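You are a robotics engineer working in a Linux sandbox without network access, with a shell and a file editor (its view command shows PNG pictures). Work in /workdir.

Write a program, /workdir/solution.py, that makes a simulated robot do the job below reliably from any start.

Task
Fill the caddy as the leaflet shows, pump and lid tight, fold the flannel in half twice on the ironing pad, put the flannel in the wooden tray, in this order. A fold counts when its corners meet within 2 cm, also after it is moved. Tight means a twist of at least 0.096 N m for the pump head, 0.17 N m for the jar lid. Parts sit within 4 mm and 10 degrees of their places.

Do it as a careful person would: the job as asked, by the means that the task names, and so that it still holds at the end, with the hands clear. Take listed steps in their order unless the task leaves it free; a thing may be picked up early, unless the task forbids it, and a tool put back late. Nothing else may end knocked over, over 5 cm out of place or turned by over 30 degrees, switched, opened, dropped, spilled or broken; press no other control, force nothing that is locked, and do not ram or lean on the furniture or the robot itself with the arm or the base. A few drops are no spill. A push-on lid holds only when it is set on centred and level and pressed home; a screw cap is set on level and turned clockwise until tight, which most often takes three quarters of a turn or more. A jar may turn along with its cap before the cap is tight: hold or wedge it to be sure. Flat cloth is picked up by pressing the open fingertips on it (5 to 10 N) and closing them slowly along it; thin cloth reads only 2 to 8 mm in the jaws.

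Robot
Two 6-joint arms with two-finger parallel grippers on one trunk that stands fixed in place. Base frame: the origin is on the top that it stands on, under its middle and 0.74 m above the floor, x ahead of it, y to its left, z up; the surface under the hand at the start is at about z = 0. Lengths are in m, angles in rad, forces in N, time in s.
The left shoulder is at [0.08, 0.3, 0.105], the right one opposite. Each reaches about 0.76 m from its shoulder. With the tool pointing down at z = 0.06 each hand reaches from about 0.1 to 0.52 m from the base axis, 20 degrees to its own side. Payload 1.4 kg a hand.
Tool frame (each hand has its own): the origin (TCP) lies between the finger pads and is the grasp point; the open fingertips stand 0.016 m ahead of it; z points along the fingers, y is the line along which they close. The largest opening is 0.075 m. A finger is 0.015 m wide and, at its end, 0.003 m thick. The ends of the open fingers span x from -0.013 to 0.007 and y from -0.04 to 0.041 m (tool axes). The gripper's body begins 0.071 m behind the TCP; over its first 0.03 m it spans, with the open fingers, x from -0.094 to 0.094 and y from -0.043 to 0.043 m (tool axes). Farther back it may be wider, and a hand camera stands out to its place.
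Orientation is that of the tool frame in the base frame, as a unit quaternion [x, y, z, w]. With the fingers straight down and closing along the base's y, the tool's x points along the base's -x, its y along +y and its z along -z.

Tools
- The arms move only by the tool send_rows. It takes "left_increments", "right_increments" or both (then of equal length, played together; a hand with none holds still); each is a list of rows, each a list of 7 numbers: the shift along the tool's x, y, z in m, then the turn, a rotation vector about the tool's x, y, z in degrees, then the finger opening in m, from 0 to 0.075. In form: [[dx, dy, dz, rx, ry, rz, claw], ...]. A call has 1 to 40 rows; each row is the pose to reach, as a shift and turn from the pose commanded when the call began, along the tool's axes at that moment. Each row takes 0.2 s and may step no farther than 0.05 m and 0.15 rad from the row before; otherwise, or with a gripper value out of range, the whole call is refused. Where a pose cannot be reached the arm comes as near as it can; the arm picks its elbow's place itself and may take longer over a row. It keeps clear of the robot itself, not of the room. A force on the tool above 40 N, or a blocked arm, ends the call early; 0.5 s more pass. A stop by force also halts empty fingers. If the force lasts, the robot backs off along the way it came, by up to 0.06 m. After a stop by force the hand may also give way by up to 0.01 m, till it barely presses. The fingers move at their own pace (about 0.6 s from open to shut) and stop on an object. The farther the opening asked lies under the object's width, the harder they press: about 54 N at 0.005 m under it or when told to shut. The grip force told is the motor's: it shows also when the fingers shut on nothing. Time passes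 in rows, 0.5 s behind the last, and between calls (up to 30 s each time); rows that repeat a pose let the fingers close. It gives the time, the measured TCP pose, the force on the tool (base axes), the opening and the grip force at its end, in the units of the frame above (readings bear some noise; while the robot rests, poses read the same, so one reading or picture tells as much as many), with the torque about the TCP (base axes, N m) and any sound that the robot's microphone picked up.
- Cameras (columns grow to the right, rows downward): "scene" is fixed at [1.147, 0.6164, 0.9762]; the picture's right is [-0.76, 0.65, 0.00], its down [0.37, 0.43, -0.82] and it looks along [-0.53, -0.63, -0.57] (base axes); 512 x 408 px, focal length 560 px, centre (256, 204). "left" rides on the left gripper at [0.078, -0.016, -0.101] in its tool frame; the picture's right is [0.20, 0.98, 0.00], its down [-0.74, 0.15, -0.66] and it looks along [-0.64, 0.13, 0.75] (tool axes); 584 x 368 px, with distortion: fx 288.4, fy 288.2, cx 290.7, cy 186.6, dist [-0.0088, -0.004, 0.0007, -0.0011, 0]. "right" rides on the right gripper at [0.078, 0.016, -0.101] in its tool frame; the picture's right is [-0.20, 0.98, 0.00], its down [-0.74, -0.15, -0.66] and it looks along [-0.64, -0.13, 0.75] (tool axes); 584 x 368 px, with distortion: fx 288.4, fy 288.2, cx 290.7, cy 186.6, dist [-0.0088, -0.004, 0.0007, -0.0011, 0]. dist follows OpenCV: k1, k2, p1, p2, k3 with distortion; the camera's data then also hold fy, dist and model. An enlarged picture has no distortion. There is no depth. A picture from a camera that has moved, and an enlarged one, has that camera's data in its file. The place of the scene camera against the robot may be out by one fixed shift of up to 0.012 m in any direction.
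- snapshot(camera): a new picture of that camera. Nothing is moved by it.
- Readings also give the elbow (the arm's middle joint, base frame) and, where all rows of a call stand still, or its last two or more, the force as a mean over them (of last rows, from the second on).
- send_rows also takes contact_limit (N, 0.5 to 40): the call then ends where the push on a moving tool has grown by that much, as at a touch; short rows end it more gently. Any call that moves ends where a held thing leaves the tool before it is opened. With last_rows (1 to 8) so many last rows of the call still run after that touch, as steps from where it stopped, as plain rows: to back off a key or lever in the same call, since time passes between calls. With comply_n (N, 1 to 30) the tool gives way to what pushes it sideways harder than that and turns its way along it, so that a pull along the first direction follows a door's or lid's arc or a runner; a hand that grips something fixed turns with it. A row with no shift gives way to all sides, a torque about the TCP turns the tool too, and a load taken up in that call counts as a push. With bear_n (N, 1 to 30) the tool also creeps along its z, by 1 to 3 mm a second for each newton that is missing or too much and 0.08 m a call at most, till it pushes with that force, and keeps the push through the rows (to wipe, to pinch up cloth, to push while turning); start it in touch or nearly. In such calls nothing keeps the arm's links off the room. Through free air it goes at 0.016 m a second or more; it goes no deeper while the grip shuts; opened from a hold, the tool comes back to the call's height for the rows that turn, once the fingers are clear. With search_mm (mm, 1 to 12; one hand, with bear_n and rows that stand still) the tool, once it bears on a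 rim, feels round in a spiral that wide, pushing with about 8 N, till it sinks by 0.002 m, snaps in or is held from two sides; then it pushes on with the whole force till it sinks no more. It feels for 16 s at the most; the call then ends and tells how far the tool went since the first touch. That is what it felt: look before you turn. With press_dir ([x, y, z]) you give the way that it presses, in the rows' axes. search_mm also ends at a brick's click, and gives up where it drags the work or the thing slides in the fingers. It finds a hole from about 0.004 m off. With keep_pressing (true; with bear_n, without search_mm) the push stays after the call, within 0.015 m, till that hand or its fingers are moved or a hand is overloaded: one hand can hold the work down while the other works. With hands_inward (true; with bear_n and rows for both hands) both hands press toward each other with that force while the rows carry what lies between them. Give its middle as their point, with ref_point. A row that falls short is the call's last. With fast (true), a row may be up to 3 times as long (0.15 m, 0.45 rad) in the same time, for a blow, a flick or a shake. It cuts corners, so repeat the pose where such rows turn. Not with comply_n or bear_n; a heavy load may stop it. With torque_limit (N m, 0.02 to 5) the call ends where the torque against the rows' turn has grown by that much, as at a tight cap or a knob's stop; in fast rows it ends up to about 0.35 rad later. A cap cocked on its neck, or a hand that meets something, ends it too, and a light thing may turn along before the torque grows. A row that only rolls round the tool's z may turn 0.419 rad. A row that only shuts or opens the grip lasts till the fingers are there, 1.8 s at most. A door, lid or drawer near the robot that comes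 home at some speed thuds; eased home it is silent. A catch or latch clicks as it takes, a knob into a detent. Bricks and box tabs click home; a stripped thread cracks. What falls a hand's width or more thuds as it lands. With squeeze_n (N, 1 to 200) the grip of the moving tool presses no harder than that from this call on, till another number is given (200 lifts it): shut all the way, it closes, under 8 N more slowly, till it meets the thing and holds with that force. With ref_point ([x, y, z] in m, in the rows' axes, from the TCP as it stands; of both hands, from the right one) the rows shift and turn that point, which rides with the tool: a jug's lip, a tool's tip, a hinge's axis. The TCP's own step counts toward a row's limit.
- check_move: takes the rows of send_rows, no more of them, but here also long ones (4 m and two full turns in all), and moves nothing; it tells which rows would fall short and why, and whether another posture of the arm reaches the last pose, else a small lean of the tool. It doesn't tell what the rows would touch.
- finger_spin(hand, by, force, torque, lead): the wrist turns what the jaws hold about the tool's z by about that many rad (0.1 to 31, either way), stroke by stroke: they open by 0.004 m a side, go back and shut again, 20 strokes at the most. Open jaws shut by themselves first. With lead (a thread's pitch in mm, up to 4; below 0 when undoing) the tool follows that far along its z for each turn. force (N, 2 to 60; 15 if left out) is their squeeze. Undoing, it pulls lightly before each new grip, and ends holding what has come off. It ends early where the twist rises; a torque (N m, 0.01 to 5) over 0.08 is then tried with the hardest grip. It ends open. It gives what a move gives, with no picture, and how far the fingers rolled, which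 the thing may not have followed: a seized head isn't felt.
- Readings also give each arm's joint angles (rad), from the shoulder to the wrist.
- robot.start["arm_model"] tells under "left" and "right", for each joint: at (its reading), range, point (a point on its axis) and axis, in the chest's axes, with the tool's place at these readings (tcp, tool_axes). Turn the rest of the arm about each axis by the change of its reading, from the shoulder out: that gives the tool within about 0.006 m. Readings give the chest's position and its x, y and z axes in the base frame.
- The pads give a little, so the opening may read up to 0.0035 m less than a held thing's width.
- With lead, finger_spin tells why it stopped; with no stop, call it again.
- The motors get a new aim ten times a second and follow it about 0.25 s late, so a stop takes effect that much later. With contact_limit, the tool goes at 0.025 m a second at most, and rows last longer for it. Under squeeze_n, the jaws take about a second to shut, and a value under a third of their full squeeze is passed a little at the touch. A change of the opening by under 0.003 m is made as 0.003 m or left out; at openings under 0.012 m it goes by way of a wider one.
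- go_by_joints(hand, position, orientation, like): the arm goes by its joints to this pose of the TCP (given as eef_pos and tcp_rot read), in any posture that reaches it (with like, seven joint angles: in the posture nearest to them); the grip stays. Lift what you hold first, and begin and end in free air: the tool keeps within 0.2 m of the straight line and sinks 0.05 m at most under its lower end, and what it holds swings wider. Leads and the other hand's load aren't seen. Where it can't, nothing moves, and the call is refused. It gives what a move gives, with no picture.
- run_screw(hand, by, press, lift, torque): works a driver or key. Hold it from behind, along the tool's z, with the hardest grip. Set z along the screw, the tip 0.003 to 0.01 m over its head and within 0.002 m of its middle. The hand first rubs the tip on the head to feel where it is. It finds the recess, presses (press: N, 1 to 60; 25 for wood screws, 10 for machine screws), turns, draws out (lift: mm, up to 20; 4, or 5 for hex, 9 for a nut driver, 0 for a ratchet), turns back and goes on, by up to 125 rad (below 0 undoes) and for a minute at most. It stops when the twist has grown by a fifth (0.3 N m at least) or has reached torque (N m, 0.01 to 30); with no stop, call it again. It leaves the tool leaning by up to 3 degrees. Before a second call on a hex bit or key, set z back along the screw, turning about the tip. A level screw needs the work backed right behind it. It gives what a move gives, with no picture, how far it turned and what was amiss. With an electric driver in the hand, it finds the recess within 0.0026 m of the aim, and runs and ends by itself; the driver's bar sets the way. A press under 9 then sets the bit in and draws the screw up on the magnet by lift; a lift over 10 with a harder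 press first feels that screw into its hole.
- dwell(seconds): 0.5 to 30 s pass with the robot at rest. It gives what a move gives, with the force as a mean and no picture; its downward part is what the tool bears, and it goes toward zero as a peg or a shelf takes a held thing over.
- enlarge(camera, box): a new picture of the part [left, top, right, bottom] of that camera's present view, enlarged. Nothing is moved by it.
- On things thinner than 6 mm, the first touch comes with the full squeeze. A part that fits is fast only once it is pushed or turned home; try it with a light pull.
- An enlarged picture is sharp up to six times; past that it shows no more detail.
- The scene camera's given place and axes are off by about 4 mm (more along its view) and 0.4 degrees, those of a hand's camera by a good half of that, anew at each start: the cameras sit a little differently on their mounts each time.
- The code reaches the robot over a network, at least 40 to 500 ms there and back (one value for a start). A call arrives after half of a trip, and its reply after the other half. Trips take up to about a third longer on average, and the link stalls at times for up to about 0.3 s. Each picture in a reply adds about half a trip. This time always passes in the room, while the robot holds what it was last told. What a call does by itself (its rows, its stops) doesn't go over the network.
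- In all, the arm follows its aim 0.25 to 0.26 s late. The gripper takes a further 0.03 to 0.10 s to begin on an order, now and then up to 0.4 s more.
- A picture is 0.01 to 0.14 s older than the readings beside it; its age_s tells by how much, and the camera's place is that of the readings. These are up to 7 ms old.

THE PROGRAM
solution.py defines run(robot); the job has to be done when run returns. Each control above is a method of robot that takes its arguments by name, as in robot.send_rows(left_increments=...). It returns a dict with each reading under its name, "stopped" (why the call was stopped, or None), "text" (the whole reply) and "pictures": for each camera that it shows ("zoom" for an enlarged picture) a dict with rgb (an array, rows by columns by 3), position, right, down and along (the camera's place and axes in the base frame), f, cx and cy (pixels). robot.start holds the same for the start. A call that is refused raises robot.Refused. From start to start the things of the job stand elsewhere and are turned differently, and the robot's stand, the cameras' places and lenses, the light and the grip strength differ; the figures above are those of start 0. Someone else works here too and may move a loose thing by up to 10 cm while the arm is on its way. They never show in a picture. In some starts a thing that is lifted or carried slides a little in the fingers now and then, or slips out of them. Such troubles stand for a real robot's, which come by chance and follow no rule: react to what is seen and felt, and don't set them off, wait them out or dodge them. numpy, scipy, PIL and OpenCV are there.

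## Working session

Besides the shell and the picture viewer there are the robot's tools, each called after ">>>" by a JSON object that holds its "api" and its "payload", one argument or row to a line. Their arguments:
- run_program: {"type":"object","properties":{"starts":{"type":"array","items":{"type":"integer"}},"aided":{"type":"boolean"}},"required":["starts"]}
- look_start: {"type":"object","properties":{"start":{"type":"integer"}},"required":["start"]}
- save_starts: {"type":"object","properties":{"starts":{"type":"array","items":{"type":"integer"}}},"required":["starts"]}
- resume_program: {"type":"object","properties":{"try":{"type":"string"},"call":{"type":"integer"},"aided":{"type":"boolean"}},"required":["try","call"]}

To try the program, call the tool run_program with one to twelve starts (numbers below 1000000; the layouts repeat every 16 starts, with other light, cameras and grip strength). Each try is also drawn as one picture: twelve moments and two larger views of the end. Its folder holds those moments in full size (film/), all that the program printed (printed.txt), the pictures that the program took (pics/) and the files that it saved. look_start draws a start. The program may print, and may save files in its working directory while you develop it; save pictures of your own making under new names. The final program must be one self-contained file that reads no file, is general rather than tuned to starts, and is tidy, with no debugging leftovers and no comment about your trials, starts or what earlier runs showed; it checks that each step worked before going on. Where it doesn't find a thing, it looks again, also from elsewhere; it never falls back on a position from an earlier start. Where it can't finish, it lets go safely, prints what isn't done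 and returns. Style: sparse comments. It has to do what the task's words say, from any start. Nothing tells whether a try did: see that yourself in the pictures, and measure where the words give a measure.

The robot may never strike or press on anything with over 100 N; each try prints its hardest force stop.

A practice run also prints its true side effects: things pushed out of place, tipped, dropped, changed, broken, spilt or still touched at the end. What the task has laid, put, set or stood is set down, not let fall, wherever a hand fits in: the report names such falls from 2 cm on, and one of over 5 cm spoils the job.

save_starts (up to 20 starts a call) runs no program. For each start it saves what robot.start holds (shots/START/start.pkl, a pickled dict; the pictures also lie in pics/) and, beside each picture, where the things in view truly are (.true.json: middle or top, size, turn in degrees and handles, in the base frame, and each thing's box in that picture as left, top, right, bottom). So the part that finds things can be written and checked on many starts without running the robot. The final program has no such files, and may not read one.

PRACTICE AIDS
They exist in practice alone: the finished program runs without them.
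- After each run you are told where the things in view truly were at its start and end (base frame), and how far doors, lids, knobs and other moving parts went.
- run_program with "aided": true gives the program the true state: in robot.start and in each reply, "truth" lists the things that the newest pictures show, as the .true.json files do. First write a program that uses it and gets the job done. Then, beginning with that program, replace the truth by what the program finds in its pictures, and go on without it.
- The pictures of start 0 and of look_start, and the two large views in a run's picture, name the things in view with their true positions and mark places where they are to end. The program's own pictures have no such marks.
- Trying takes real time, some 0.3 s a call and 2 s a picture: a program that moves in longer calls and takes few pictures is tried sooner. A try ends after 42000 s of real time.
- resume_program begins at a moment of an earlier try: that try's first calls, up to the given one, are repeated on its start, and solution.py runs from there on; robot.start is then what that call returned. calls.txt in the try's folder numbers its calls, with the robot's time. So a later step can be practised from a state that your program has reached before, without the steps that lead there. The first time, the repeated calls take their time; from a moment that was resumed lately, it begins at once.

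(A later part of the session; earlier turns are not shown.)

>>> {"api": "resume_program", "payload": {
  "try": "009_start3",
  "call": 70,
  "aided": true
}}

```text
start 3: the program ran to its end; ended at 283 s after 111 calls; force stops 0; side effects: wr bottle is still touched; picture: runs/010_start3/film.png
truly, at the start (base frame, m): dispenser bottle middle [0.351, -0.719, 0.049], turned 86.0 degrees; hand cream jar middle [0.326, -0.539, 0.021], turned 94.0 degrees; tealight holder middle [0.42, -0.645, 0.017], turned 90.0 degrees; red tealight middle [0.42, -0.585, 0.008], turned 90.0 degrees; amber glass shade middle [0.429, -0.517, 0.028], turned 86.0 degrees; soap dish middle [0.497, -0.669, 0.008], turned 178.0 degrees; slatted soap rest middle [0.345, -0.467, 0.008], turned 88.0 degrees; honey soap middle [0.505, -0.552, 0.011], turned 168.0 degrees; pump head middle [0.342, -0.618, 0.051], turned 81.0 degrees; jar lid middle [0.448, -0.753, 0.007], turned 89.0 degrees; flannel middle [0.293, -0.262, 0.025], its own corners [[0.444, -0.402, 0.026], [0.434, -0.121, 0.027], [0.15, -0.127, 0.025], [0.16, -0.408, 0.025]], 100% lying open; ironing pad top [0.294, -0.263, 0.022], turned 90.0 degrees; wooden tray top [0.255, 0.064, 0.005], turned 81.0 degrees; bamboo caddy middle [0.23, -0.615, 0.009], turned 90.0 degrees; pump block middle [0.336, -0.617, 0.027], turned 81.0 degrees; caddy leaflet middle [-0.015, -0.64, 0.133], turned 81.0 degrees
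truly, at the end (base frame, m): dispenser bottle middle [0.223, -0.701, 0.061], turned 8.0 degrees; hand cream jar middle [0.326, -0.539, 0.021], turned 94.0 degrees; tealight holder middle [0.42, -0.645, 0.017], turned 90.0 degrees; red tealight middle [0.42, -0.585, 0.008], turned 90.0 degrees; amber glass shade middle [0.429, -0.517, 0.028], turned 86.0 degrees; soap dish middle [0.497, -0.669, 0.008], turned 178.0 degrees; slatted soap rest middle [0.345, -0.467, 0.008], turned 88.0 degrees; honey soap middle [0.505, -0.552, 0.011], turned 168.0 degrees; pump head middle [0.342, -0.618, 0.051], turned 81.0 degrees; jar lid middle [0.448, -0.753, 0.007], turned 89.0 degrees; flannel middle [0.293, -0.262, 0.025], its own corners [[0.444, -0.402, 0.026], [0.434, -0.121, 0.027], [0.15, -0.127, 0.025], [0.16, -0.408, 0.025]], 100% lying open; ironing pad top [0.294, -0.263, 0.022], turned 90.0 degrees; wooden tray top [0.255, 0.064, 0.005], turned 81.0 degrees; bamboo caddy middle [0.231, -0.595, 0.009], turned 89.0 degrees; pump block middle [0.336, -0.617, 0.027], turned 81.0 degrees; caddy leaflet middle [-0.015, -0.64, 0.133], turned 81.0 degrees
one mean [-0.56  1.55 -3.73] sd [0.7  0.46 0.44]
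slow mean [-0.68  2.03 -5.25] sd [0.67 0.63 0.63]
updown mean [-0.86  2.18 -4.34] sd [0.41 0.52 1.47]
slant mean [-0.12  2.41 -4.64] sd [0.66 0.4  1.5 ]
slantslow mean [-0.38  2.5  -4.06] sd [0.42 0.27 1.13]
spiral mean [-1.28  2.35 -5.42] sd [0.38 0.42 0.64]
circle mean [-1.22  2.44 -4.14] sd [0.27 0.48 0.82]
(2, 0, 0) t 5.4 [-2.6235 -7.0252  3.4378] bottle[ 228 -723   59] y16 t10 caddy[ 230 -614    9] y90 t0 ['the right tool went since the first touch: [-0.0014, -0.0073, -0.009]', 'stopped in row 2 (right hand): it sank and bears again, or is held from two sides; the commanded pose is now the measured one']
(0, -2.5, 0) t 17.4 [-1.3931 -5.9895  4.5893] bottle[ 231 -727   60] y11 t18 caddy[ 233 -613    9] y90 t0 ['the right tool went since the first touch: [0.0015, -0.006, -0.0036]']
(-2, 2, 0) t 17.4 [-2.2899  0.7398  4.3923] bottle[ 231 -713   61] y10 t24 caddy[ 238 -603    9] y91 t0 ['the right tool went since the first touch: [-0.0022, 0.0, -0.0024]']
```

```bash
cd /workdir && ls && ls src dev runs && wc -l src/*.py && cat dev/mk.sh && cat src/p1_geo.py src/p2_shapes.py
```

```text
dev
pics
runs
shots
solution.py
src
start0
dev:
a.png
all_right.png
all_scene.png
b.png
base0.py
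c.png
cam3.npy
devutil.py
e1.py
e2.py
e3.py
e4.py
e5.py
fit_0.pkl
fit_2.pkl
fit_3.pkl
fit_8.pkl
fit_9.pkl
kin.py
lib.py
m1.py
m2.py
m3.py
m4.py
m5.py
m6.py
m7.py
m8.py
meas.py
mk.sh
o1.txt
o2.txt
plot.py
sh.py
sheet.py
shim.py
sub.py
t.png
t1.py
t2.py
t3.py
t4.py
t5.py
t6.py
t7.py
t8.py
v.png
v1.png
vis0.py
x1.py
x2.py

runs:
002_start3
003_start3
004_start3
005_start0
005_start2
005_start8
005_start9
006_start2
007_start16
007_start17
007_start18
007_start20
007_start22
007_start25
007_start26
007_start28
007_start30
007_start31
008_start2
009_start1
009_start3
010_start3

src:
p1_geo.py
p2_shapes.py
p3_view.py
p4_map.py
p5_arm.py
p6_eyes.py
p7_job.py
  107 src/p1_geo.py
  233 src/p2_shapes.py
  114 src/p3_view.py
  224 src/p4_map.py
  257 src/p5_arm.py
  157 src/p6_eyes.py
  252 src/p7_job.py
 1344 total
#!/bin/bash
cd /workdir; cat src/p*.py "$@" > solution.py; python -c "import ast;ast.parse(open('solution.py').read())"
"""Fill the guest caddy, fold the flannel twice and lay it in the wooden tray.

Edge models of the things are fitted to the scene and hand pictures in one filter, which also
learns how far the arms' readings are off. Every move is planned against that map.
"""
from collections import namedtuple
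from functools import cached_property

import cv2
import numpy as np
from numpy.linalg import inv, norm
from scipy.sparse.csgraph import dijkstra
from scipy.spatial import ConvexHull
from scipy.spatial.transform import Rotation

MM = 1e-3
DEG = np.pi / 180
X, Y, Z = np.eye(3)
RANDOM = np.random.default_rng(0)


class Trouble(Exception):
    """A step did not work out."""


# ---------------------------------------------------------------- poses

def unit(v):
    return v / np.maximum(norm(v, axis=-1, keepdims=True), 1e-12)


def wrap(angle, period=2 * np.pi):
    return (angle + period / 2) % period - period / 2


def small(twist):
    """Pose from a shift and a rotation vector."""
    twist = np.asarray(twist, float)
    rows = twist.reshape(-1, 6)
    T = np.tile(np.eye(4), (len(rows), 1, 1))
    T[:, :3, :3] = Rotation.from_rotvec(rows[:, 3:]).as_matrix()
    T[:, :3, 3] = rows[:, :3]
    return T.reshape(*twist.shape[:-1], 4, 4)


def shift(p):
    p = np.asarray(p, float)
    T = np.tile(np.eye(4), (*p.shape[:-1], 1, 1))
    T[..., :3, 3] = p
    return T


def turn(axis, angle):
    return small(np.multiply.outer(angle, np.r_[0, 0, 0, axis]))


def frame(rotation, p):
    T = shift(p)
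    T[:3, :3] = rotation.as_matrix()
    return T


def between(A, B):
    """The twist, in A's axes, that takes A to B."""
    D = inv(A) @ B
    turned = Rotation.from_matrix(D[..., :3, :3].reshape(-1, 3, 3)).as_rotvec()
    return np.concatenate([D[..., :3, 3], turned.reshape(*D.shape[:-2], 3)], -1)


def carry(T, points):
    return points @ np.swapaxes(T[..., :3, :3], -1, -2) + T[..., None, :3, 3]


def adjoint(T):
    R = T[:3, :3]
    return np.block([[R, np.cross(T[:3, 3], R.T).T], [np.zeros((3, 3)), R]])


def place_of(T):
    return T[..., :3, 3]


def yaw_of(T):
    return np.arctan2(T[..., 1, 0] - T[..., 0, 1], T[..., 0, 0] + T[..., 1, 1])


def tilt_of(T):
    return np.arccos(np.clip(T[..., 2, 2], -1, 1))


def upright(T):
    return shift(place_of(T)) @ turn(Z, yaw_of(T))


def raised(T, height):
    return shift(np.multiply.outer(height, Z)) @ T


def aimed(yaw, pitch):
    """Fingers down, then swung out by pitch toward the bearing yaw."""
    return turn(Z, yaw) @ turn(Y, np.pi - np.asarray(pitch))


def spread(shift_sd, turn_sd):
    return np.diag(np.r_[np.broadcast_to(shift_sd, 3) * MM, np.broadcast_to(turn_sd, 3) * DEG] ** 2)


# ---------------------------------------------------------------- shapes (mm)
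# An edge point is a place, a tangent and the radius by which the edge is rounded.

def line(a, b, radius=0, step=2.5):
    a, b = np.array(a, float), np.array(b, float)
    n = int(np.clip(norm(b - a) / step, 3, 50))
    t = (np.arange(n)[:, None] + 0.5) / n
    return np.c_[a + (b - a) * t, np.tile(unit(b - a), (n, 1)), np.full(n, radius)]


def loop(corners, radius=0):
    return np.vstack([line(corners[i - 1], corners[i], radius) for i in range(len(corners))])


def rect(x, y0, y1, z, radius=0):
    return loop([(-x, y0, z), (x, y0, z), (x, y1, z), (-x, y1, z)], radius)


def square(half, z, cut, radius=0):
    sides = [line((half, cut - half, z), (half, half - cut, z), radius, 6)]
    for _ in range(3):
        sides.append(sides[-1][:, [1, 0, 2, 4, 3, 5, 6]] * [-1, 1, 1, -1, 1, 1, 1])
    return np.vstack(sides)


def ring(r, z, y=0, radius=0):
    a = np.linspace(0, 2 * np.pi, max(16, int(r * 2.5)), endpoint=False)
    c, s, one = np.cos(a), np.sin(a), np.ones_like(a)
    return np.c_[r * c, y + r * s, z * one, -s, c, 0 * one, radius * one]


def wall(r, z0, z1):
    return line((0, 0, z0), (0, 0, z1), r)


def posts(x, y, z0, z1, radius=0):
    return np.vstack([line((a, b, z0), (a, b, z1), radius) for a in (-x, x) for b in (-y, y)])


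def cylinder(r, z0, z1, y=0, radius=0):
    def distance(P):
        a = np.hypot(P[..., 0], P[..., 1] - y) - r + radius
        b = abs(P[..., 2] - (z0 + z1) / 2) - (z1 - z0) / 2 + radius
        return np.hypot(np.maximum(a, 0), np.maximum(b, 0)) + np.minimum(np.maximum(a, b), 0) - radius
    return distance


def box(x, y0, y1, z0, z1, radius=0, ahead=0):
    middle = np.array([ahead, (y0 + y1) / 2, (z0 + z1) / 2])
    half = np.array([x, (y1 - y0) / 2, (z1 - z0) / 2]) - radius

    def distance(P):
        q = abs(P - middle) - half
        return norm(np.maximum(q, 0), axis=-1) + np.minimum(q.max(-1), 0) - radius
    return distance


def convex(corners):
    faces = ConvexHull(corners).equations
    return lambda P: (P @ faces[:, :3].T + faces[:, 3]).max(-1)


class Shape:
    """A thing's solid, its edges, its colour and the turn after which it looks the same."""

    def __init__(self, edges, solids=(), holes=(), colour=(0, 0, 0), patches=None, period=0, rough=0.2):
        self.solids, self.holes, self.period, self.rough = solids, holes, period * DEG, rough * MM
        edges = np.vstack(edges)
        edges = np.vstack([edges, edges[edges[:, 6] > 0] * [1, 1, 1, 1, 1, 1, -1]])
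        self.points, self.tangents, self.radii = edges[:, :3] * MM, edges[:, 3:6], edges[:, 6] * MM
        self.middle = (self.points.min(0) + self.points.max(0)) / 2
        self.size = (norm(self.points - self.middle, axis=1) + abs(self.radii)).max() + 2 * MM
        self.colour = np.log(np.array(colour) + 40.0)
        patches = self.middle + 0.6 * (self.points - self.middle) if patches is None else patches[:, :3] * MM
        self.patches = patches[np.linspace(0, len(patches) - 1, 18).astype(int)]
        self.facings = {}

    @cached_property
    def skin(self):
        eyes = 9 * np.vstack([turn(Z, np.arange(6) * np.pi / 6)[:, 0, :3] + 0.01 * Z, Z + 0.01 * X])
        P = self.outline(eyes).reshape(-1, 3) / MM
        P = P[np.unique(np.round(P / 4), axis=0, return_index=True)[1]]
        P = skin(P[ConvexHull(P, qhull_options='QJ').vertices], 10)
        return P[np.unique(np.round(P / (6 * MM)), axis=0, return_index=True)[1]]

    def distance(self, P, hollow=True):
        d = np.min([solid(P / MM) for solid in self.solids], 0)
        for hole in self.holes if hollow else ():
            d = np.maximum(d, -hole(P / MM))
        return d * MM

    def outline(self, eye, index=slice(None)):
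        """The edge points as seen from eye: rounded edges show where the sight line grazes them."""
        P, T, r = self.points[index], self.tangents[index], self.radii[index, None]
        sight = eye[..., None, :] - P
        sight = sight - T * (sight * T).sum(-1, keepdims=True)
        k = np.minimum(abs(r) / np.maximum(norm(sight, axis=-1, keepdims=True), 1e-6), 1)
        sight = unit(sight)
        return P + r * np.sqrt(1 - k * k) * np.cross(T, sight) + abs(r) * k * sight

    def hides(self, P, eye):
        hidden = np.zeros(len(P), bool)
        if not self.solids:
            return hidden
        sight = unit(eye - P)
        along = ((self.middle - P) * sight).sum(1)
        chord = self.size ** 2 - ((self.middle - P) ** 2).sum(1) + along ** 2
        live = np.flatnonzero((chord > 0) & (along > -self.size))
        t = np.maximum(along[live] - np.sqrt(chord[live]), 0.5 * MM)
        end = along[live] + np.sqrt(chord[live])
        while len(live):
            d = self.distance(P[live] + sight[live] * t[:, None]) + 0.3 * MM
            hidden[live[d < 0]] = True
            t = t + np.maximum(d, 0.8 * MM)
            on = (d >= 0) & (t < end)
            live, t, end = live[on], t[on], end[on]
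        return hidden

    def facing(self, eyes):
        """For each eye, roughly which edge points the thing itself doesn't hide."""
        sight = unit(eyes - self.middle)
        bins = np.round(np.c_[np.arctan2(sight[:, 1], sight[:, 0]), np.arcsin(sight[:, 2])] / 0.3).astype(int)
        keys, which = np.unique(bins @ [1, 100], return_index=True, return_inverse=True)[1:]
        for a, e in bins[keys].tolist():
            if (a, e) not in self.facings:
                eye = self.middle + (turn(Z, 0.3 * a) @ turn(Y, -0.3 * e))[:3, 0]
                self.facings[a, e] = ~self.hides(self.outline(eye), eye)
        return np.array([self.facings[a, e] for a, e in bins[keys].tolist()])[which]


WELLS = (-102, -36, 30)
SLATS = np.linspace(-34.5, 26.5, 6)
BOARD = [(94, -210, 2), (94, 210, 2), (-64, 210, 265), (-64, -210, 265)]
SHAPES = {
    'caddy': Shape(
        [rect(48, -138, 66, 18), rect(48, -138, 138, 0.3), line((-48, 66, 13), (-48, 138, 13)),
         line((48, 66, 13), (48, 138, 13)), line((-48, 138, 13), (48, 138, 13)), rect(40.5, 73, 130.5, 13),
         rect(40.5, 73, 130.5, 6)] + [ring(26.1, z, y) for y in WELLS for z in (18, 6)],
        [box(48, -138, 66, 0, 18), box(48, 0, 138, 0, 13)],
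        [cylinder(26.1, 6, 30, y) for y in WELLS] + [box(40.5, 73, 130.5, 6, 30)],
        (207, 171, 106), rect(37, -130, 125, 14), 360),
    'bottle': Shape(
        [wall(25, 3, 69), ring(23, 2, radius=2), ring(9, 69, radius=16), wall(11.5, 86, 97),
         ring(11.5, 86), ring(11.5, 98), ring(8, 98)],
        [cylinder(25, 0, 50, radius=2), cylinder(25, 20, 85, radius=16), cylinder(11.5, 60, 98)],
        [cylinder(8, 10, 110)], (66, 110, 84)),
    'jar': Shape(
        [wall(25, 3, 31), ring(23, 2, radius=2), ring(25, 32), wall(23.3, 33, 41), ring(23.3, 42), ring(20.5, 42)],
        [cylinder(25, 0, 32, radius=1), cylinder(23.3, 10, 42)], [cylinder(20.5, 40, 50)], (230, 225, 210)),
    'lid': Shape(
        [wall(26, 1, 13), ring(26, 0), ring(24.5, 12.5, radius=1.5), ring(25.2, 14)],
        [cylinder(26, 0, 14, radius=1)], [cylinder(23.6, -5, 11)], (58, 56, 55)),
    'holder': Shape(
        [wall(25, 3, 26), ring(23, 2, radius=2), ring(25, 27), ring(22.3, 33), ring(20, 33), ring(20, 26)],
        [cylinder(25, 0, 27, radius=1), cylinder(22.3, 10, 33)], [cylinder(20, 26, 50)], (178, 104, 74)),
    'tealight': Shape(
        [wall(19, 1, 13), ring(19, 0), ring(18.3, 13)], [cylinder(19, 0, 13)], [], (205, 79, 70), ring(11, 13)),
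    'shade': Shape(
        [wall(25.5, 1, 54), ring(25.5, 0), ring(25.5, 55), ring(23.3, 55)],
        [cylinder(25.5, 0, 55)], [cylinder(23.3, -5, 60)], (145, 117, 78), np.vstack([ring(23, 12), ring(23, 40)])),
    'dish': Shape(
        [rect(27.5, -39.5, 39.5, 16), rect(27.5, -39.5, 39.5, 0), posts(27.5, 39.5, 1, 15),
         rect(23.5, -35.5, 35.5, 16), rect(23.5, -35.5, 35.5, 10.5)],
        [box(27.5, -39.5, 39.5, 0, 16)], [box(23.5, -35.5, 35.5, 10.5, 30)], (100, 98, 96), period=180),
    'rest': Shape(
        [rect(22.5, y, y + 8, 16) for y in SLATS] + [posts(22.5, 34.5, 1, 15)]
        + [line((x, -34.5, 0), (x, 34.5, 0)) for x in (-22.5, 22.5)],
        [box(22.5, -34.5, 34.5, 0, 11)] + [box(22.5, y, y + 8, 5, 16) for y in SLATS], [], (105, 68, 48), period=180),
    'soap': Shape(
        [rect(15, -26.5, 26.5, 6, 6), rect(15, -26.5, 26.5, 15, 6), posts(15, 26.5, 6, 15, 6)],
        [box(21, -32.5, 32.5, 0, 21, 6)], [], (248, 235, 160), period=180),
    'block': Shape(
        [rect(26, -26, 26, 54), rect(26, -26, 26, 0), posts(26, 26, 1, 53)],
        [box(26, -26, 26, 0, 54)], [cylinder(4.5, 5, 60)], (140, 103, 61), rect(17, -17, 17, 25), 90),
    'pump': Shape(
        [wall(15.3, 1, 15), ring(15.3, 0), ring(14.6, 17), wall(3.8, 18, 30), wall(9, 30, 39), ring(9, 40),
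         ring(9, 30), wall(2.5, -47, -1), line((10, 0, 35.5), (28, 0, 35.5), 3.2, 1)],
        [cylinder(15.3, 0, 17), cylinder(3.8, 0, 35), cylinder(2.5, -47, 0), cylinder(9, 30, 40),
         box(14.3, -3.2, 3.2, 32.3, 38.7, 2.9, 14.3)], [cylinder(12, -1, 12)], (115, 108, 102), wall(1, 3, 38), 360),
    'pad': Shape(
        [square(165, 0.3, 10), square(165, 7, 10), square(161, 19, 10, 3)],
        [box(165, -165, 165, 0, 7), box(164, -164, 164, 0, 22, 3)], [], (211, 201, 185), square(154, 22, 0), 90, 0.8),
    'tray': Shape(
        [square(107, 0.3, 14), square(107, 29, 14), square(101.5, 29.5, 14)],
        [box(107, -107, 107, 0, 29.5)], [box(101.5, -101.5, 101.5, 5, 50)], (151, 102, 58), square(80, 8, 0), 90, 0.8),
    'leaflet': Shape(
        [loop(BOARD)], [convex(BOARD + [(-96, -210, 0), (-96, 210, 0)])], [], (223, 215, 204),
        loop([(90, -202, 9), (90, 202, 9), (-60, 202, 258), (-60, -202, 258)]), 360, 3),
}

# The hand, in its tool frame; a finger is given from its inner face outward.
FINGER_EDGES = Shape([line((4.4, 0.3, 16.2), (5.15, 2.7, 16), step=0.6),
                      line((5.15, 2.7, 16), (5.35, 7.5, -11.5)), line((5.35, 7.5, -11.5), (5.5, 23.6, -50.2)),
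                      line((-6.2, 0.1, 15.2), (-24.75, 0.45, -5.5)), line((-24.75, 0.45, -5.5), (-50, 2.4, -33.3))])
FINGER = [
    [(5, 0, 16), (5, 3, 16), (-7, 0, 16), (-7, 3, 16), (6, 0, -11), (6, 7.5, -11), (-30, 0, -11), (-30, 7, -11)],
    [(6, 0, -11), (6, 7.5, -11), (-30, 0, -11), (-30, 7, -11), (6, 0, -50), (6, 24, -50), (-68, 2, -51),
     (-68, 22, -51)],
    [(x, y, z) for x, inner in ((7, 0), (-70, 2), (-94, 8)) for y in (inner, 25) for z in (-53, -80)]]
PALM = [(x, y, z) for x in (7, -94) for y in (-43, 43) for z in (-70, -101)]


def drum(a, b, r):
    a, b = np.array(a, float), np.array(b, float)
    u = unit(np.cross(b - a, X if abs(unit(b - a)[0]) < 0.9 else Y))
    angles = np.arange(8)[:, None] * np.pi / 4
    rim = 1.04 * r * (np.cos(angles) * u + np.sin(angles) * np.cross(unit(b - a), u))
    return np.vstack([a + rim, b + rim])


def hand_pieces(side):
    lens = [(x, 16 * side + y, z) for x, z in ((68, -111), (86, -92), (104, -111), (86, -131)) for y in (-15, 15)]
    return [PALM, lens, drum((-44, 0, -90), (-44, 0, -200), 32), drum((-20, 8 * side, -120), (80, 16 * side, -120), 13)]


# The links, each with the joint whose frame it rides on.
LINKS = [(0, drum((0, 0, -105), (0, 0, 40), 50)), (1, drum((0, 0, 0), (0, 0, 290), 42)),
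         (2, drum((30, 0, -10), (-80, 0, 20), 45)), (2, drum((-58, 0, 15), (3, 0, 285), 40)),
         (3, drum((0, 0, 0), (-70, 0, 74), 35)), (3, drum((-100, 0, 74), (0, 0, 74), 33))]


def skin(corners, step):
    """Points spread over the surface of a convex piece."""
    corners = np.array(corners, float)
    points = []
    for face in corners[ConvexHull(corners).simplices]:
        n = int(np.ceil(2 * norm(face - np.roll(face, 1, 0), axis=1).max() / step))
        points += [np.array([i, j, n - i - j]) @ face / n for i in range(n + 1) for j in range(n + 1 - i)]
    points = np.array(points)
    first = np.unique(np.round(points / step), axis=0, return_index=True)[1]
    return np.vstack([corners, points[first]]) * MM
```

```bash
cd /workdir && cat src/p3_view.py src/p4_map.py
```

```text
# ---------------------------------------------------------------- pictures

def lens_pose(picture):
    axes = np.c_[picture['right'], picture['down'], picture['along']]
    return frame(Rotation.from_matrix(axes), picture['position'])


class View:
    """One picture; its pose T is set by the map."""

    def __init__(self, picture, camera):
        self.camera, self.rgb, self.T = camera, picture['rgb'], lens_pose(picture)
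        self.f = np.array([picture['f'], picture.get('fy', picture['f'])])
        self.centre = np.array([picture['cx'], picture['cy']]) - 0.5
        self.dist = np.array(picture.get('dist', np.zeros(5)), float)
        self.image = cv2.GaussianBlur(np.log(self.rgb.astype(np.float32) + 40), (0, 0), 0.7)
        self.size = np.array(self.rgb.shape[1::-1])
        self.mask = np.zeros(self.rgb.shape[:2], bool)
        self.ridges = {}

    def pixels(self, P):
        """Pixels of points in the camera's own frame."""
        x = P[..., :2] / np.maximum(P[..., 2:], 1e-3)
        if self.dist.any():
            k1, k2, p1, p2 = self.dist[:4]
            u, v = x[..., :1], x[..., 1:]
            r = np.minimum(u * u + v * v, 3)
            skew = np.concatenate([2 * p1 * u * v + p2 * (r + 2 * u * u), p1 * (r + 2 * v * v) + 2 * p2 * u * v], -1)
            x = x * (1 + k1 * r + k2 * r * r) + skew * (r < 3)
        return x * self.f + self.centre

    def project(self, P):
        return self.pixels(carry(inv(self.T), P))

    def shows(self, uv, masked=True):
        inside = ((uv > 3) & (uv < self.size - 4)).all(-1)
        return inside & ~self.look_up(self.mask, uv) if masked else inside

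    def look_up(self, layer, uv):
        u, v = np.moveaxis(np.clip(np.round(uv), 0, self.size - 1).astype(int), -1, 0)
        return layer[v, u]

    def cover(self, pieces, margin):
        """The pixels that convex pieces, grown by a margin, take up."""
        covered = np.zeros(self.mask.shape, np.uint8)
        for corners in pieces:
            P = carry(inv(self.T), corners)
            if P[:, 2].min() > 0.02:
                hull = cv2.convexHull(np.round(self.pixels(P)).astype(np.int32))
                cv2.fillConvexPoly(covered, hull, 1)
                cv2.polylines(covered, [hull], True, 1, max(1, int(3 + 2 * margin * self.f[0] / P[:, 2].max())))
        return covered > 0

    def find_edges(self, uv, normal, span):
        """Offset along each normal to the likeliest edge within span pixels, and its strength."""
        offsets = np.arange(-2 * span - 2, 2 * span + 3) / 2
        across = uv[:, None] + normal[:, None] * offsets[:, None]
        along = normal[:, None, ::-1] * [1.2, -1.2]
        profile = sum(cv2.remap(self.image, (across + k * along).astype(np.float32), None, cv2.INTER_LINEAR,
                                borderMode=cv2.BORDER_REPLICATE) for k in (-1, 0, 1)) / 3
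        slope = norm(profile[:, 2:] - profile[:, :-2], axis=-1)
        left, middle, right, offsets = slope[:, :-2], slope[:, 1:-1], slope[:, 2:], offsets[2:-2]
        merit = (middle >= left) * (middle > right) * np.sqrt(middle) * np.exp(-(offsets / span) ** 2)
        best = np.arange(len(uv)), merit.argmax(1)
        a, b, c = left[best], middle[best], right[best]
        offset = offsets[best[1]] + np.clip(0.25 * (a - c) / np.minimum(a - 2 * b + c, -1e-6), -0.5, 0.5)
        return offset, (merit[best] > 0) * np.clip((b - 0.015) / 0.06, 0, 1)

    def ridge(self, blur):
        """Per pixel and direction: how much there is an edge near it that runs that way."""
        if blur not in self.ridges:
            gx, gy = (cv2.Sobel(self.image, -1, *order) / 8 for order in ((1, 0), (0, 1)))
            slopes = np.stack([norm(gy * np.cos(a) - gx * np.sin(a), axis=2) for a in np.arange(8) * np.pi / 8], -1)
            sharp = np.clip(slopes - np.roll(slopes, 4, -1), 0, None).astype(np.float32)
            sharp = cv2.dilate(sharp / (sharp + 0.03), np.ones((2 * blur - 1,) * 2, np.uint8))
            self.ridges[blur] = cv2.GaussianBlur(sharp, (0, 0), 0.8 * blur)
        return self.ridges[blur]

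    def likeness(self, colour, uv):
        gap = self.look_up(self.image, uv) - colour
        light = gap.mean(-1, keepdims=True)
        return np.exp(-0.5 * ((light[..., 0] / 0.35) ** 2 + (norm(gap - light, axis=-1) / 0.13) ** 2))

    def average(self, values, uv, weights):
        shown = weights * self.shows(uv)
        return (values * shown).sum(-1) / (0.6 * shown.sum(-1) + 0.4 * weights.sum(-1) + 1e-9)

    def colour_evidence(self, shape, T):
        """Whether the shape's colour shows at each of the poses T (in the camera's frame), and not all round it."""
        uv = self.pixels(carry(T, shape.patches))
        angles = np.arange(10) * np.pi / 5
        halo = self.pixels(carry(T, shape.middle[None]) + 1.1 * shape.size * np.c_[np.cos(angles), np.sin(angles), 0 * angles])
        inside = self.average(2 * self.likeness(shape.colour, uv) - 0.6, uv, np.ones(uv.shape[:-1]))
        return inside - 0.7 * (self.shows(halo) * self.likeness(shape.colour, halo)).mean(-1)

    def edge_evidence(self, shape, T, blur, index):
        eyes = place_of(inv(T))
        P, facing = shape.outline(eyes, index), shape.facing(eyes)[:, index]
        uv = self.pixels(carry(T, P))
        run = self.pixels(carry(T, P + shape.tangents[index] * MM)) - uv
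        way = np.round(np.arctan2(run[..., 1], run[..., 0]) * 8 / np.pi).astype(int) % 8
        edge = np.take_along_axis(self.look_up(self.ridge(blur), uv), way[..., None], -1)[..., 0]
        return self.average(2 * edge - 0.6, uv, facing)


def anneal(rate, guesses, step, blurs=(4, 4, 3, 3, 2, 2, 1, 1, 1)):
    """Random search for the best guess, on ever sharper edges and in ever smaller steps."""
    for i, blur in enumerate(blurs):
        best = guesses[np.argsort(-rate(guesses, blur))[:int(8 + 90 * 0.55 ** i)]]
        guesses = np.vstack([best, step(best[np.arange(300) % len(best)], 0.7 ** i)])
    merit = rate(guesses, blurs[-1])
    return guesses[merit.argmax()], merit.max()


# ---------------------------------------------------------------- the map

ON_TABLE = spread((15, 15, 0.03), (0.02, 0.02, 6))
POST_RADIUS = 0.06
FAR = 0.03


class Map:
    """Poses of things and cameras and the errors of the arms, with one covariance for all."""

    def __init__(self):
        self.value, self.slot, self.parent, self.arms = {}, {}, {}, {}
        self.cov = np.zeros((0, 0))
        self.things = []

    def set(self, name, value, cov, parent=None):
        if name not in self.slot:
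            self.slot[name] = slice(len(self.cov), len(self.cov) + 6)
            self.cov = np.pad(self.cov, (0, 6))
        at = self.slot[name]
        self.cov[at, :] = self.cov[:, at] = 0
        self.cov[at, at] = cov
        self.value[name], self.parent[name] = value, parent
        if name in SHAPES and name not in self.things:
            self.things.append(name)

    def put(self, name, T, cov, parent=None):
        self.set(name, inv(self[parent]) @ T if parent else T, cov, parent)

    def loosen(self, name, cov):
        self.cov[self.slot[name], self.slot[name]] += cov

    def state(self):
        return dict(self.value), self.cov.copy()

    def restore(self, state):
        self.value, self.cov = dict(state[0]), state[1].copy()

    def locate(self, name):
        """The pose in the room, and how it moves with the unknowns."""
        if name is None:
            return np.eye(4), np.zeros((6, len(self.cov)))
        if name in self.arms:
            return self.arms[name].locate()
        T, J = self.locate(self.parent[name])
        T = T @ self.value[name]
        J[:, self.slot[name]] += adjoint(T)
        return T, J

    def __getitem__(self, name):
        return self.locate(name)[0]

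    def doubt(self, name):
        """Covariance of a pose in its own axes."""
        T, J = self.locate(name)
        J = adjoint(inv(T)) @ J
        return J @ self.cov @ J.T

    def distance(self, P, allow):
        """How far the points are from the table, the robot's post and the things, up to FAR, plus their allowances."""
        flat = P.reshape(-1, 3)
        d = np.minimum(np.minimum(flat[:, 2], np.hypot(flat[:, 0], flat[:, 1]) - POST_RADIUS), FAR)
        layers = {}
        for name in self.things:
            if allow.get(name, 0) < 1 and self.parent[name] not in self.arms:
                T, shape = self[name], SHAPES[name]
                corners = carry(T, shape.points)
                low, high = corners.min(0) - FAR - abs(shape.radii).max(), corners.max(0) + FAR + abs(shape.radii).max()
                layer = int(high[2] / 0.05) + 1
                if layer not in layers:
                    index = np.flatnonzero(flat[:, 2] < 0.05 * layer)
                    layers[layer] = index, flat[index, 0], flat[index, 1]
                index, x, y = layers[layer]
                near = index[(x > low[0]) & (x < high[0]) & (y > low[1]) & (y < high[1])]
                d[near] = np.minimum(d[near], shape.distance(carry(inv(T), flat[near]), name == 'tray') + allow.get(name, 0))
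        return d.reshape(P.shape[:-1])

    def aim(self, view):
        view.T = self[view.camera]
        view.mask[:] = False
        for arm in self.arms.values():
            if view.camera == arm.lens:
                view.mask |= view.cover(arm.pieces(own=True), 1.5 * MM + 2 * self.cov[self.slot[arm.lens]][2].max() ** 0.5)
            else:
                view.mask |= view.cover(arm.pieces(), 2 * MM + 0.8 * np.trace(self.doubt(arm.name)[:3, :3]) ** 0.5)

    def in_sight(self, view):
        """Per thing, the edge points that nothing hides."""
        poses = {name: self[name] for name in self.things}
        eye, seen = place_of(view.T), {}
        for name, T in poses.items():
            P = carry(T, SHAPES[name].outline(place_of(inv(T) @ view.T)))
            index = np.flatnonzero(view.shows(view.project(P)))
            for other, To in poses.items():
                if len(index):
                    back = inv(To)
                    index = index[~SHAPES[other].hides(carry(back, P[index]), carry(back, eye[None])[0])]
            if len(index) >= 6:
                seen[name] = index
        return seen

    def models(self, view):
        for name, index in view.seen.items():
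            yield (name, SHAPES[name], index) + self.locate(name)
        for arm in self.arms.values():
            if view.camera == arm.lens and not arm.gripping and arm.width > 0.045:
                J = arm.locate()[1]
                for T in arm.fingers(self[arm.name], arm.width):
                    yield 'fingers', FINGER_EDGES, slice(None), T, J

    def fit(self, views, delta=None):
        """Iterated Kalman update on the edges in the views; notes in each how well the things match."""
        prior, information = dict(self.value), inv(self.cov)
        delta = np.zeros(len(self.cov)) if delta is None else delta
        for step, width in enumerate((1, 1, 0.7, 0.5, 0.3, 0.15, 0, 0, None)):
            for name, value in prior.items():
                change = delta[self.slot[name]]
                self.value[name] = value + change if value.ndim == 1 else value @ small(change)
            if width is None:
                break
            H, b = information.copy(), -information @ delta
            for view in views:
                if step in (0, 4):
                    self.aim(view)
                    view.seen = self.in_sight(view)
                view.T, lens = self.locate(view.camera)
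                view.match = {}
                for name, shape, index, T, J in self.models(view):
                    P = carry(T, shape.outline(place_of(inv(T) @ view.T), index))
                    probes = np.stack([0 * P + X, 0 * P + Y, 0 * P + Z, shape.tangents[index] @ T[:3, :3].T])
                    uv = view.project(P)
                    slopes = (view.project(P + 1e-5 * probes) - uv) / 1e-5
                    normal = unit(slopes[3])[:, ::-1] * [-1, 1]
                    G = (slopes[:3] * normal).sum(-1).T
                    A, J = np.c_[G, np.cross(P, G)], J - lens
                    unsure = np.sqrt(((A @ (J @ self.cov @ J.T)) * A).sum(1).mean())
                    span = int(2.5 + width * min(2 + 2.5 * unsure, 7))
                    offset, strength = view.find_edges(uv, normal, span)
                    noise = np.hypot(0.6, shape.rough * norm(G, axis=1))
                    weight = strength / (1 + (2.5 * offset / (noise * span)) ** 2) ** 1.5 / (2 * noise) ** 2
                    H += J.T @ ((A.T * weight) @ A) @ J
                    b += J.T @ (A.T @ (weight * offset))
                    view.match[name] = (abs(offset) < 1.5 * noise) * np.minimum(2 * strength, 1)
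            delta = delta + np.linalg.solve(H, b)
        self.cov = inv(H)
        self.cov = (self.cov + self.cov.T) / 2
        for view in views:
            view.T = self[view.camera]

    def align(self, view):
        """A first guess for fit, when the camera's pose is too uncertain for it."""
        self.aim(view)
        T, J = self.locate(view.camera)
        J = adjoint(inv(T)) @ J
        cov = J @ self.cov @ J.T + spread(0.5, 0.1)
        sure = inv(cov)
        seen = {name: index[::max(2, len(index) // 60)] for name, index in self.in_sight(view).items()
                if self.parent[name] not in self.arms and name != 'leaflet'}
        if not seen:
            return None
        P = np.vstack([carry(inv(T) @ self[name], SHAPES[name].points[index]) for name, index in seen.items()])
        flow = ((view.pixels(carry(small(1e-5 * np.eye(6)), P)) - view.pixels(P)) / 1e-5).reshape(6, -1)

        def rate(twists, blur):
            back, merit = inv(T @ small(twists)), -0.004 * (twists @ sure * twists).sum(1)
            for name, index in seen.items():
                at = back @ self[name]
                merit += len(index) / len(P) * (view.edge_evidence(SHAPES[name], at, blur, index)
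                                                + 0.1 * blur * view.colour_evidence(SHAPES[name], at))
            return merit

        def step(twists, scale):
            stride = inv(4 * sure + flow @ flow.T / len(P) / (4 * scale) ** 2)
            return twists + RANDOM.multivariate_normal(np.zeros(6), stride, len(twists))

        guesses = RANDOM.multivariate_normal(np.zeros(6), 1.5 * cov, 2500)
        return self.cov @ J.T @ sure @ anneal(rate, guesses, step, (6, 5, 4, 3, 3, 2, 2, 1))[0]

    def overlap(self, name, T):
        """Whether the thing, at each of the poses, would be inside another one."""
        P, inside = carry(T, SHAPES[name].patches[::2]), np.zeros(len(T), bool)
        for other in self.things:
            To, shape = self[other], SHAPES[other]
            if name not in (other, self.parent[other]):
                near = norm(place_of(T) - place_of(To), axis=1) < 1.5 * (shape.size + SHAPES[name].size)
                inside[near] |= (shape.distance(carry(inv(To), P[near]), False) < -MM).any(-1)
        return inside

    def search(self, name, views, guesses, scatter, index=None):
        """The pose near the guesses at which the views show the thing best, and its merit."""
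        shape = SHAPES[name]
        index = slice(None, None, max(1, len(shape.points) // 100)) if index is None else index
        scatter = np.array(scatter) * ([1] * 5 + [shape.period > 0])

        for view in views:
            self.aim(view)
            view.mask |= view.cover([carry(self[other], SHAPES[other].outline(place_of(inv(self[other]) @ view.T)))
                                     for other in self.things if SHAPES[other].size < 0.1
                                     and other not in (name, self.parent.get(name)) and self.parent[other] != name], -MM)

        def colour(T, cap):
            return sum(np.minimum(view.colour_evidence(shape, inv(view.T) @ T), cap) for view in views)

        def rate(T, blur):
            edges = sum(view.edge_evidence(shape, inv(view.T) @ T, blur, index) for view in views)
            return edges + colour(T, 0.12 * blur + 0.1) - 2 * (T[:, 2, 3] < MM) * self.overlap(name, T)

        def step(T, scale):
            twists = RANDOM.normal(size=(len(T), 6)) * scatter * scale * RANDOM.uniform(0.2, 1, (len(T), 1))
            twists[::7, 5] += (shape.period > 0) * (scale > 0.3) * RANDOM.integers(4, size=len(T[::7])) * np.pi / 2
            return T @ small(twists)

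        guesses = guesses[np.argsort(-colour(guesses, 1))[:3000]]
        return anneal(rate, guesses[np.argsort(self.overlap(name, guesses), kind='stable')[:900]], step)

    def search_table(self, name, views, about, reach, swing=np.pi):
        """The same for a thing that stands on the table, within reach of a pose."""
        shape = SHAPES[name]
        twists = RANDOM.uniform(-1, 1, (15000, 6)) * [reach, reach, 0, 0, 0, swing * (shape.period > 0)]
        step = 5 * MM + 0.1 * shape.size
        about = shift(place_of(about) * [1, 1, 0]) @ turn(Z, yaw_of(about))
        return self.search(name, views, about @ small(twists), (step, step, 0, 0, 0, step / shape.size))
```

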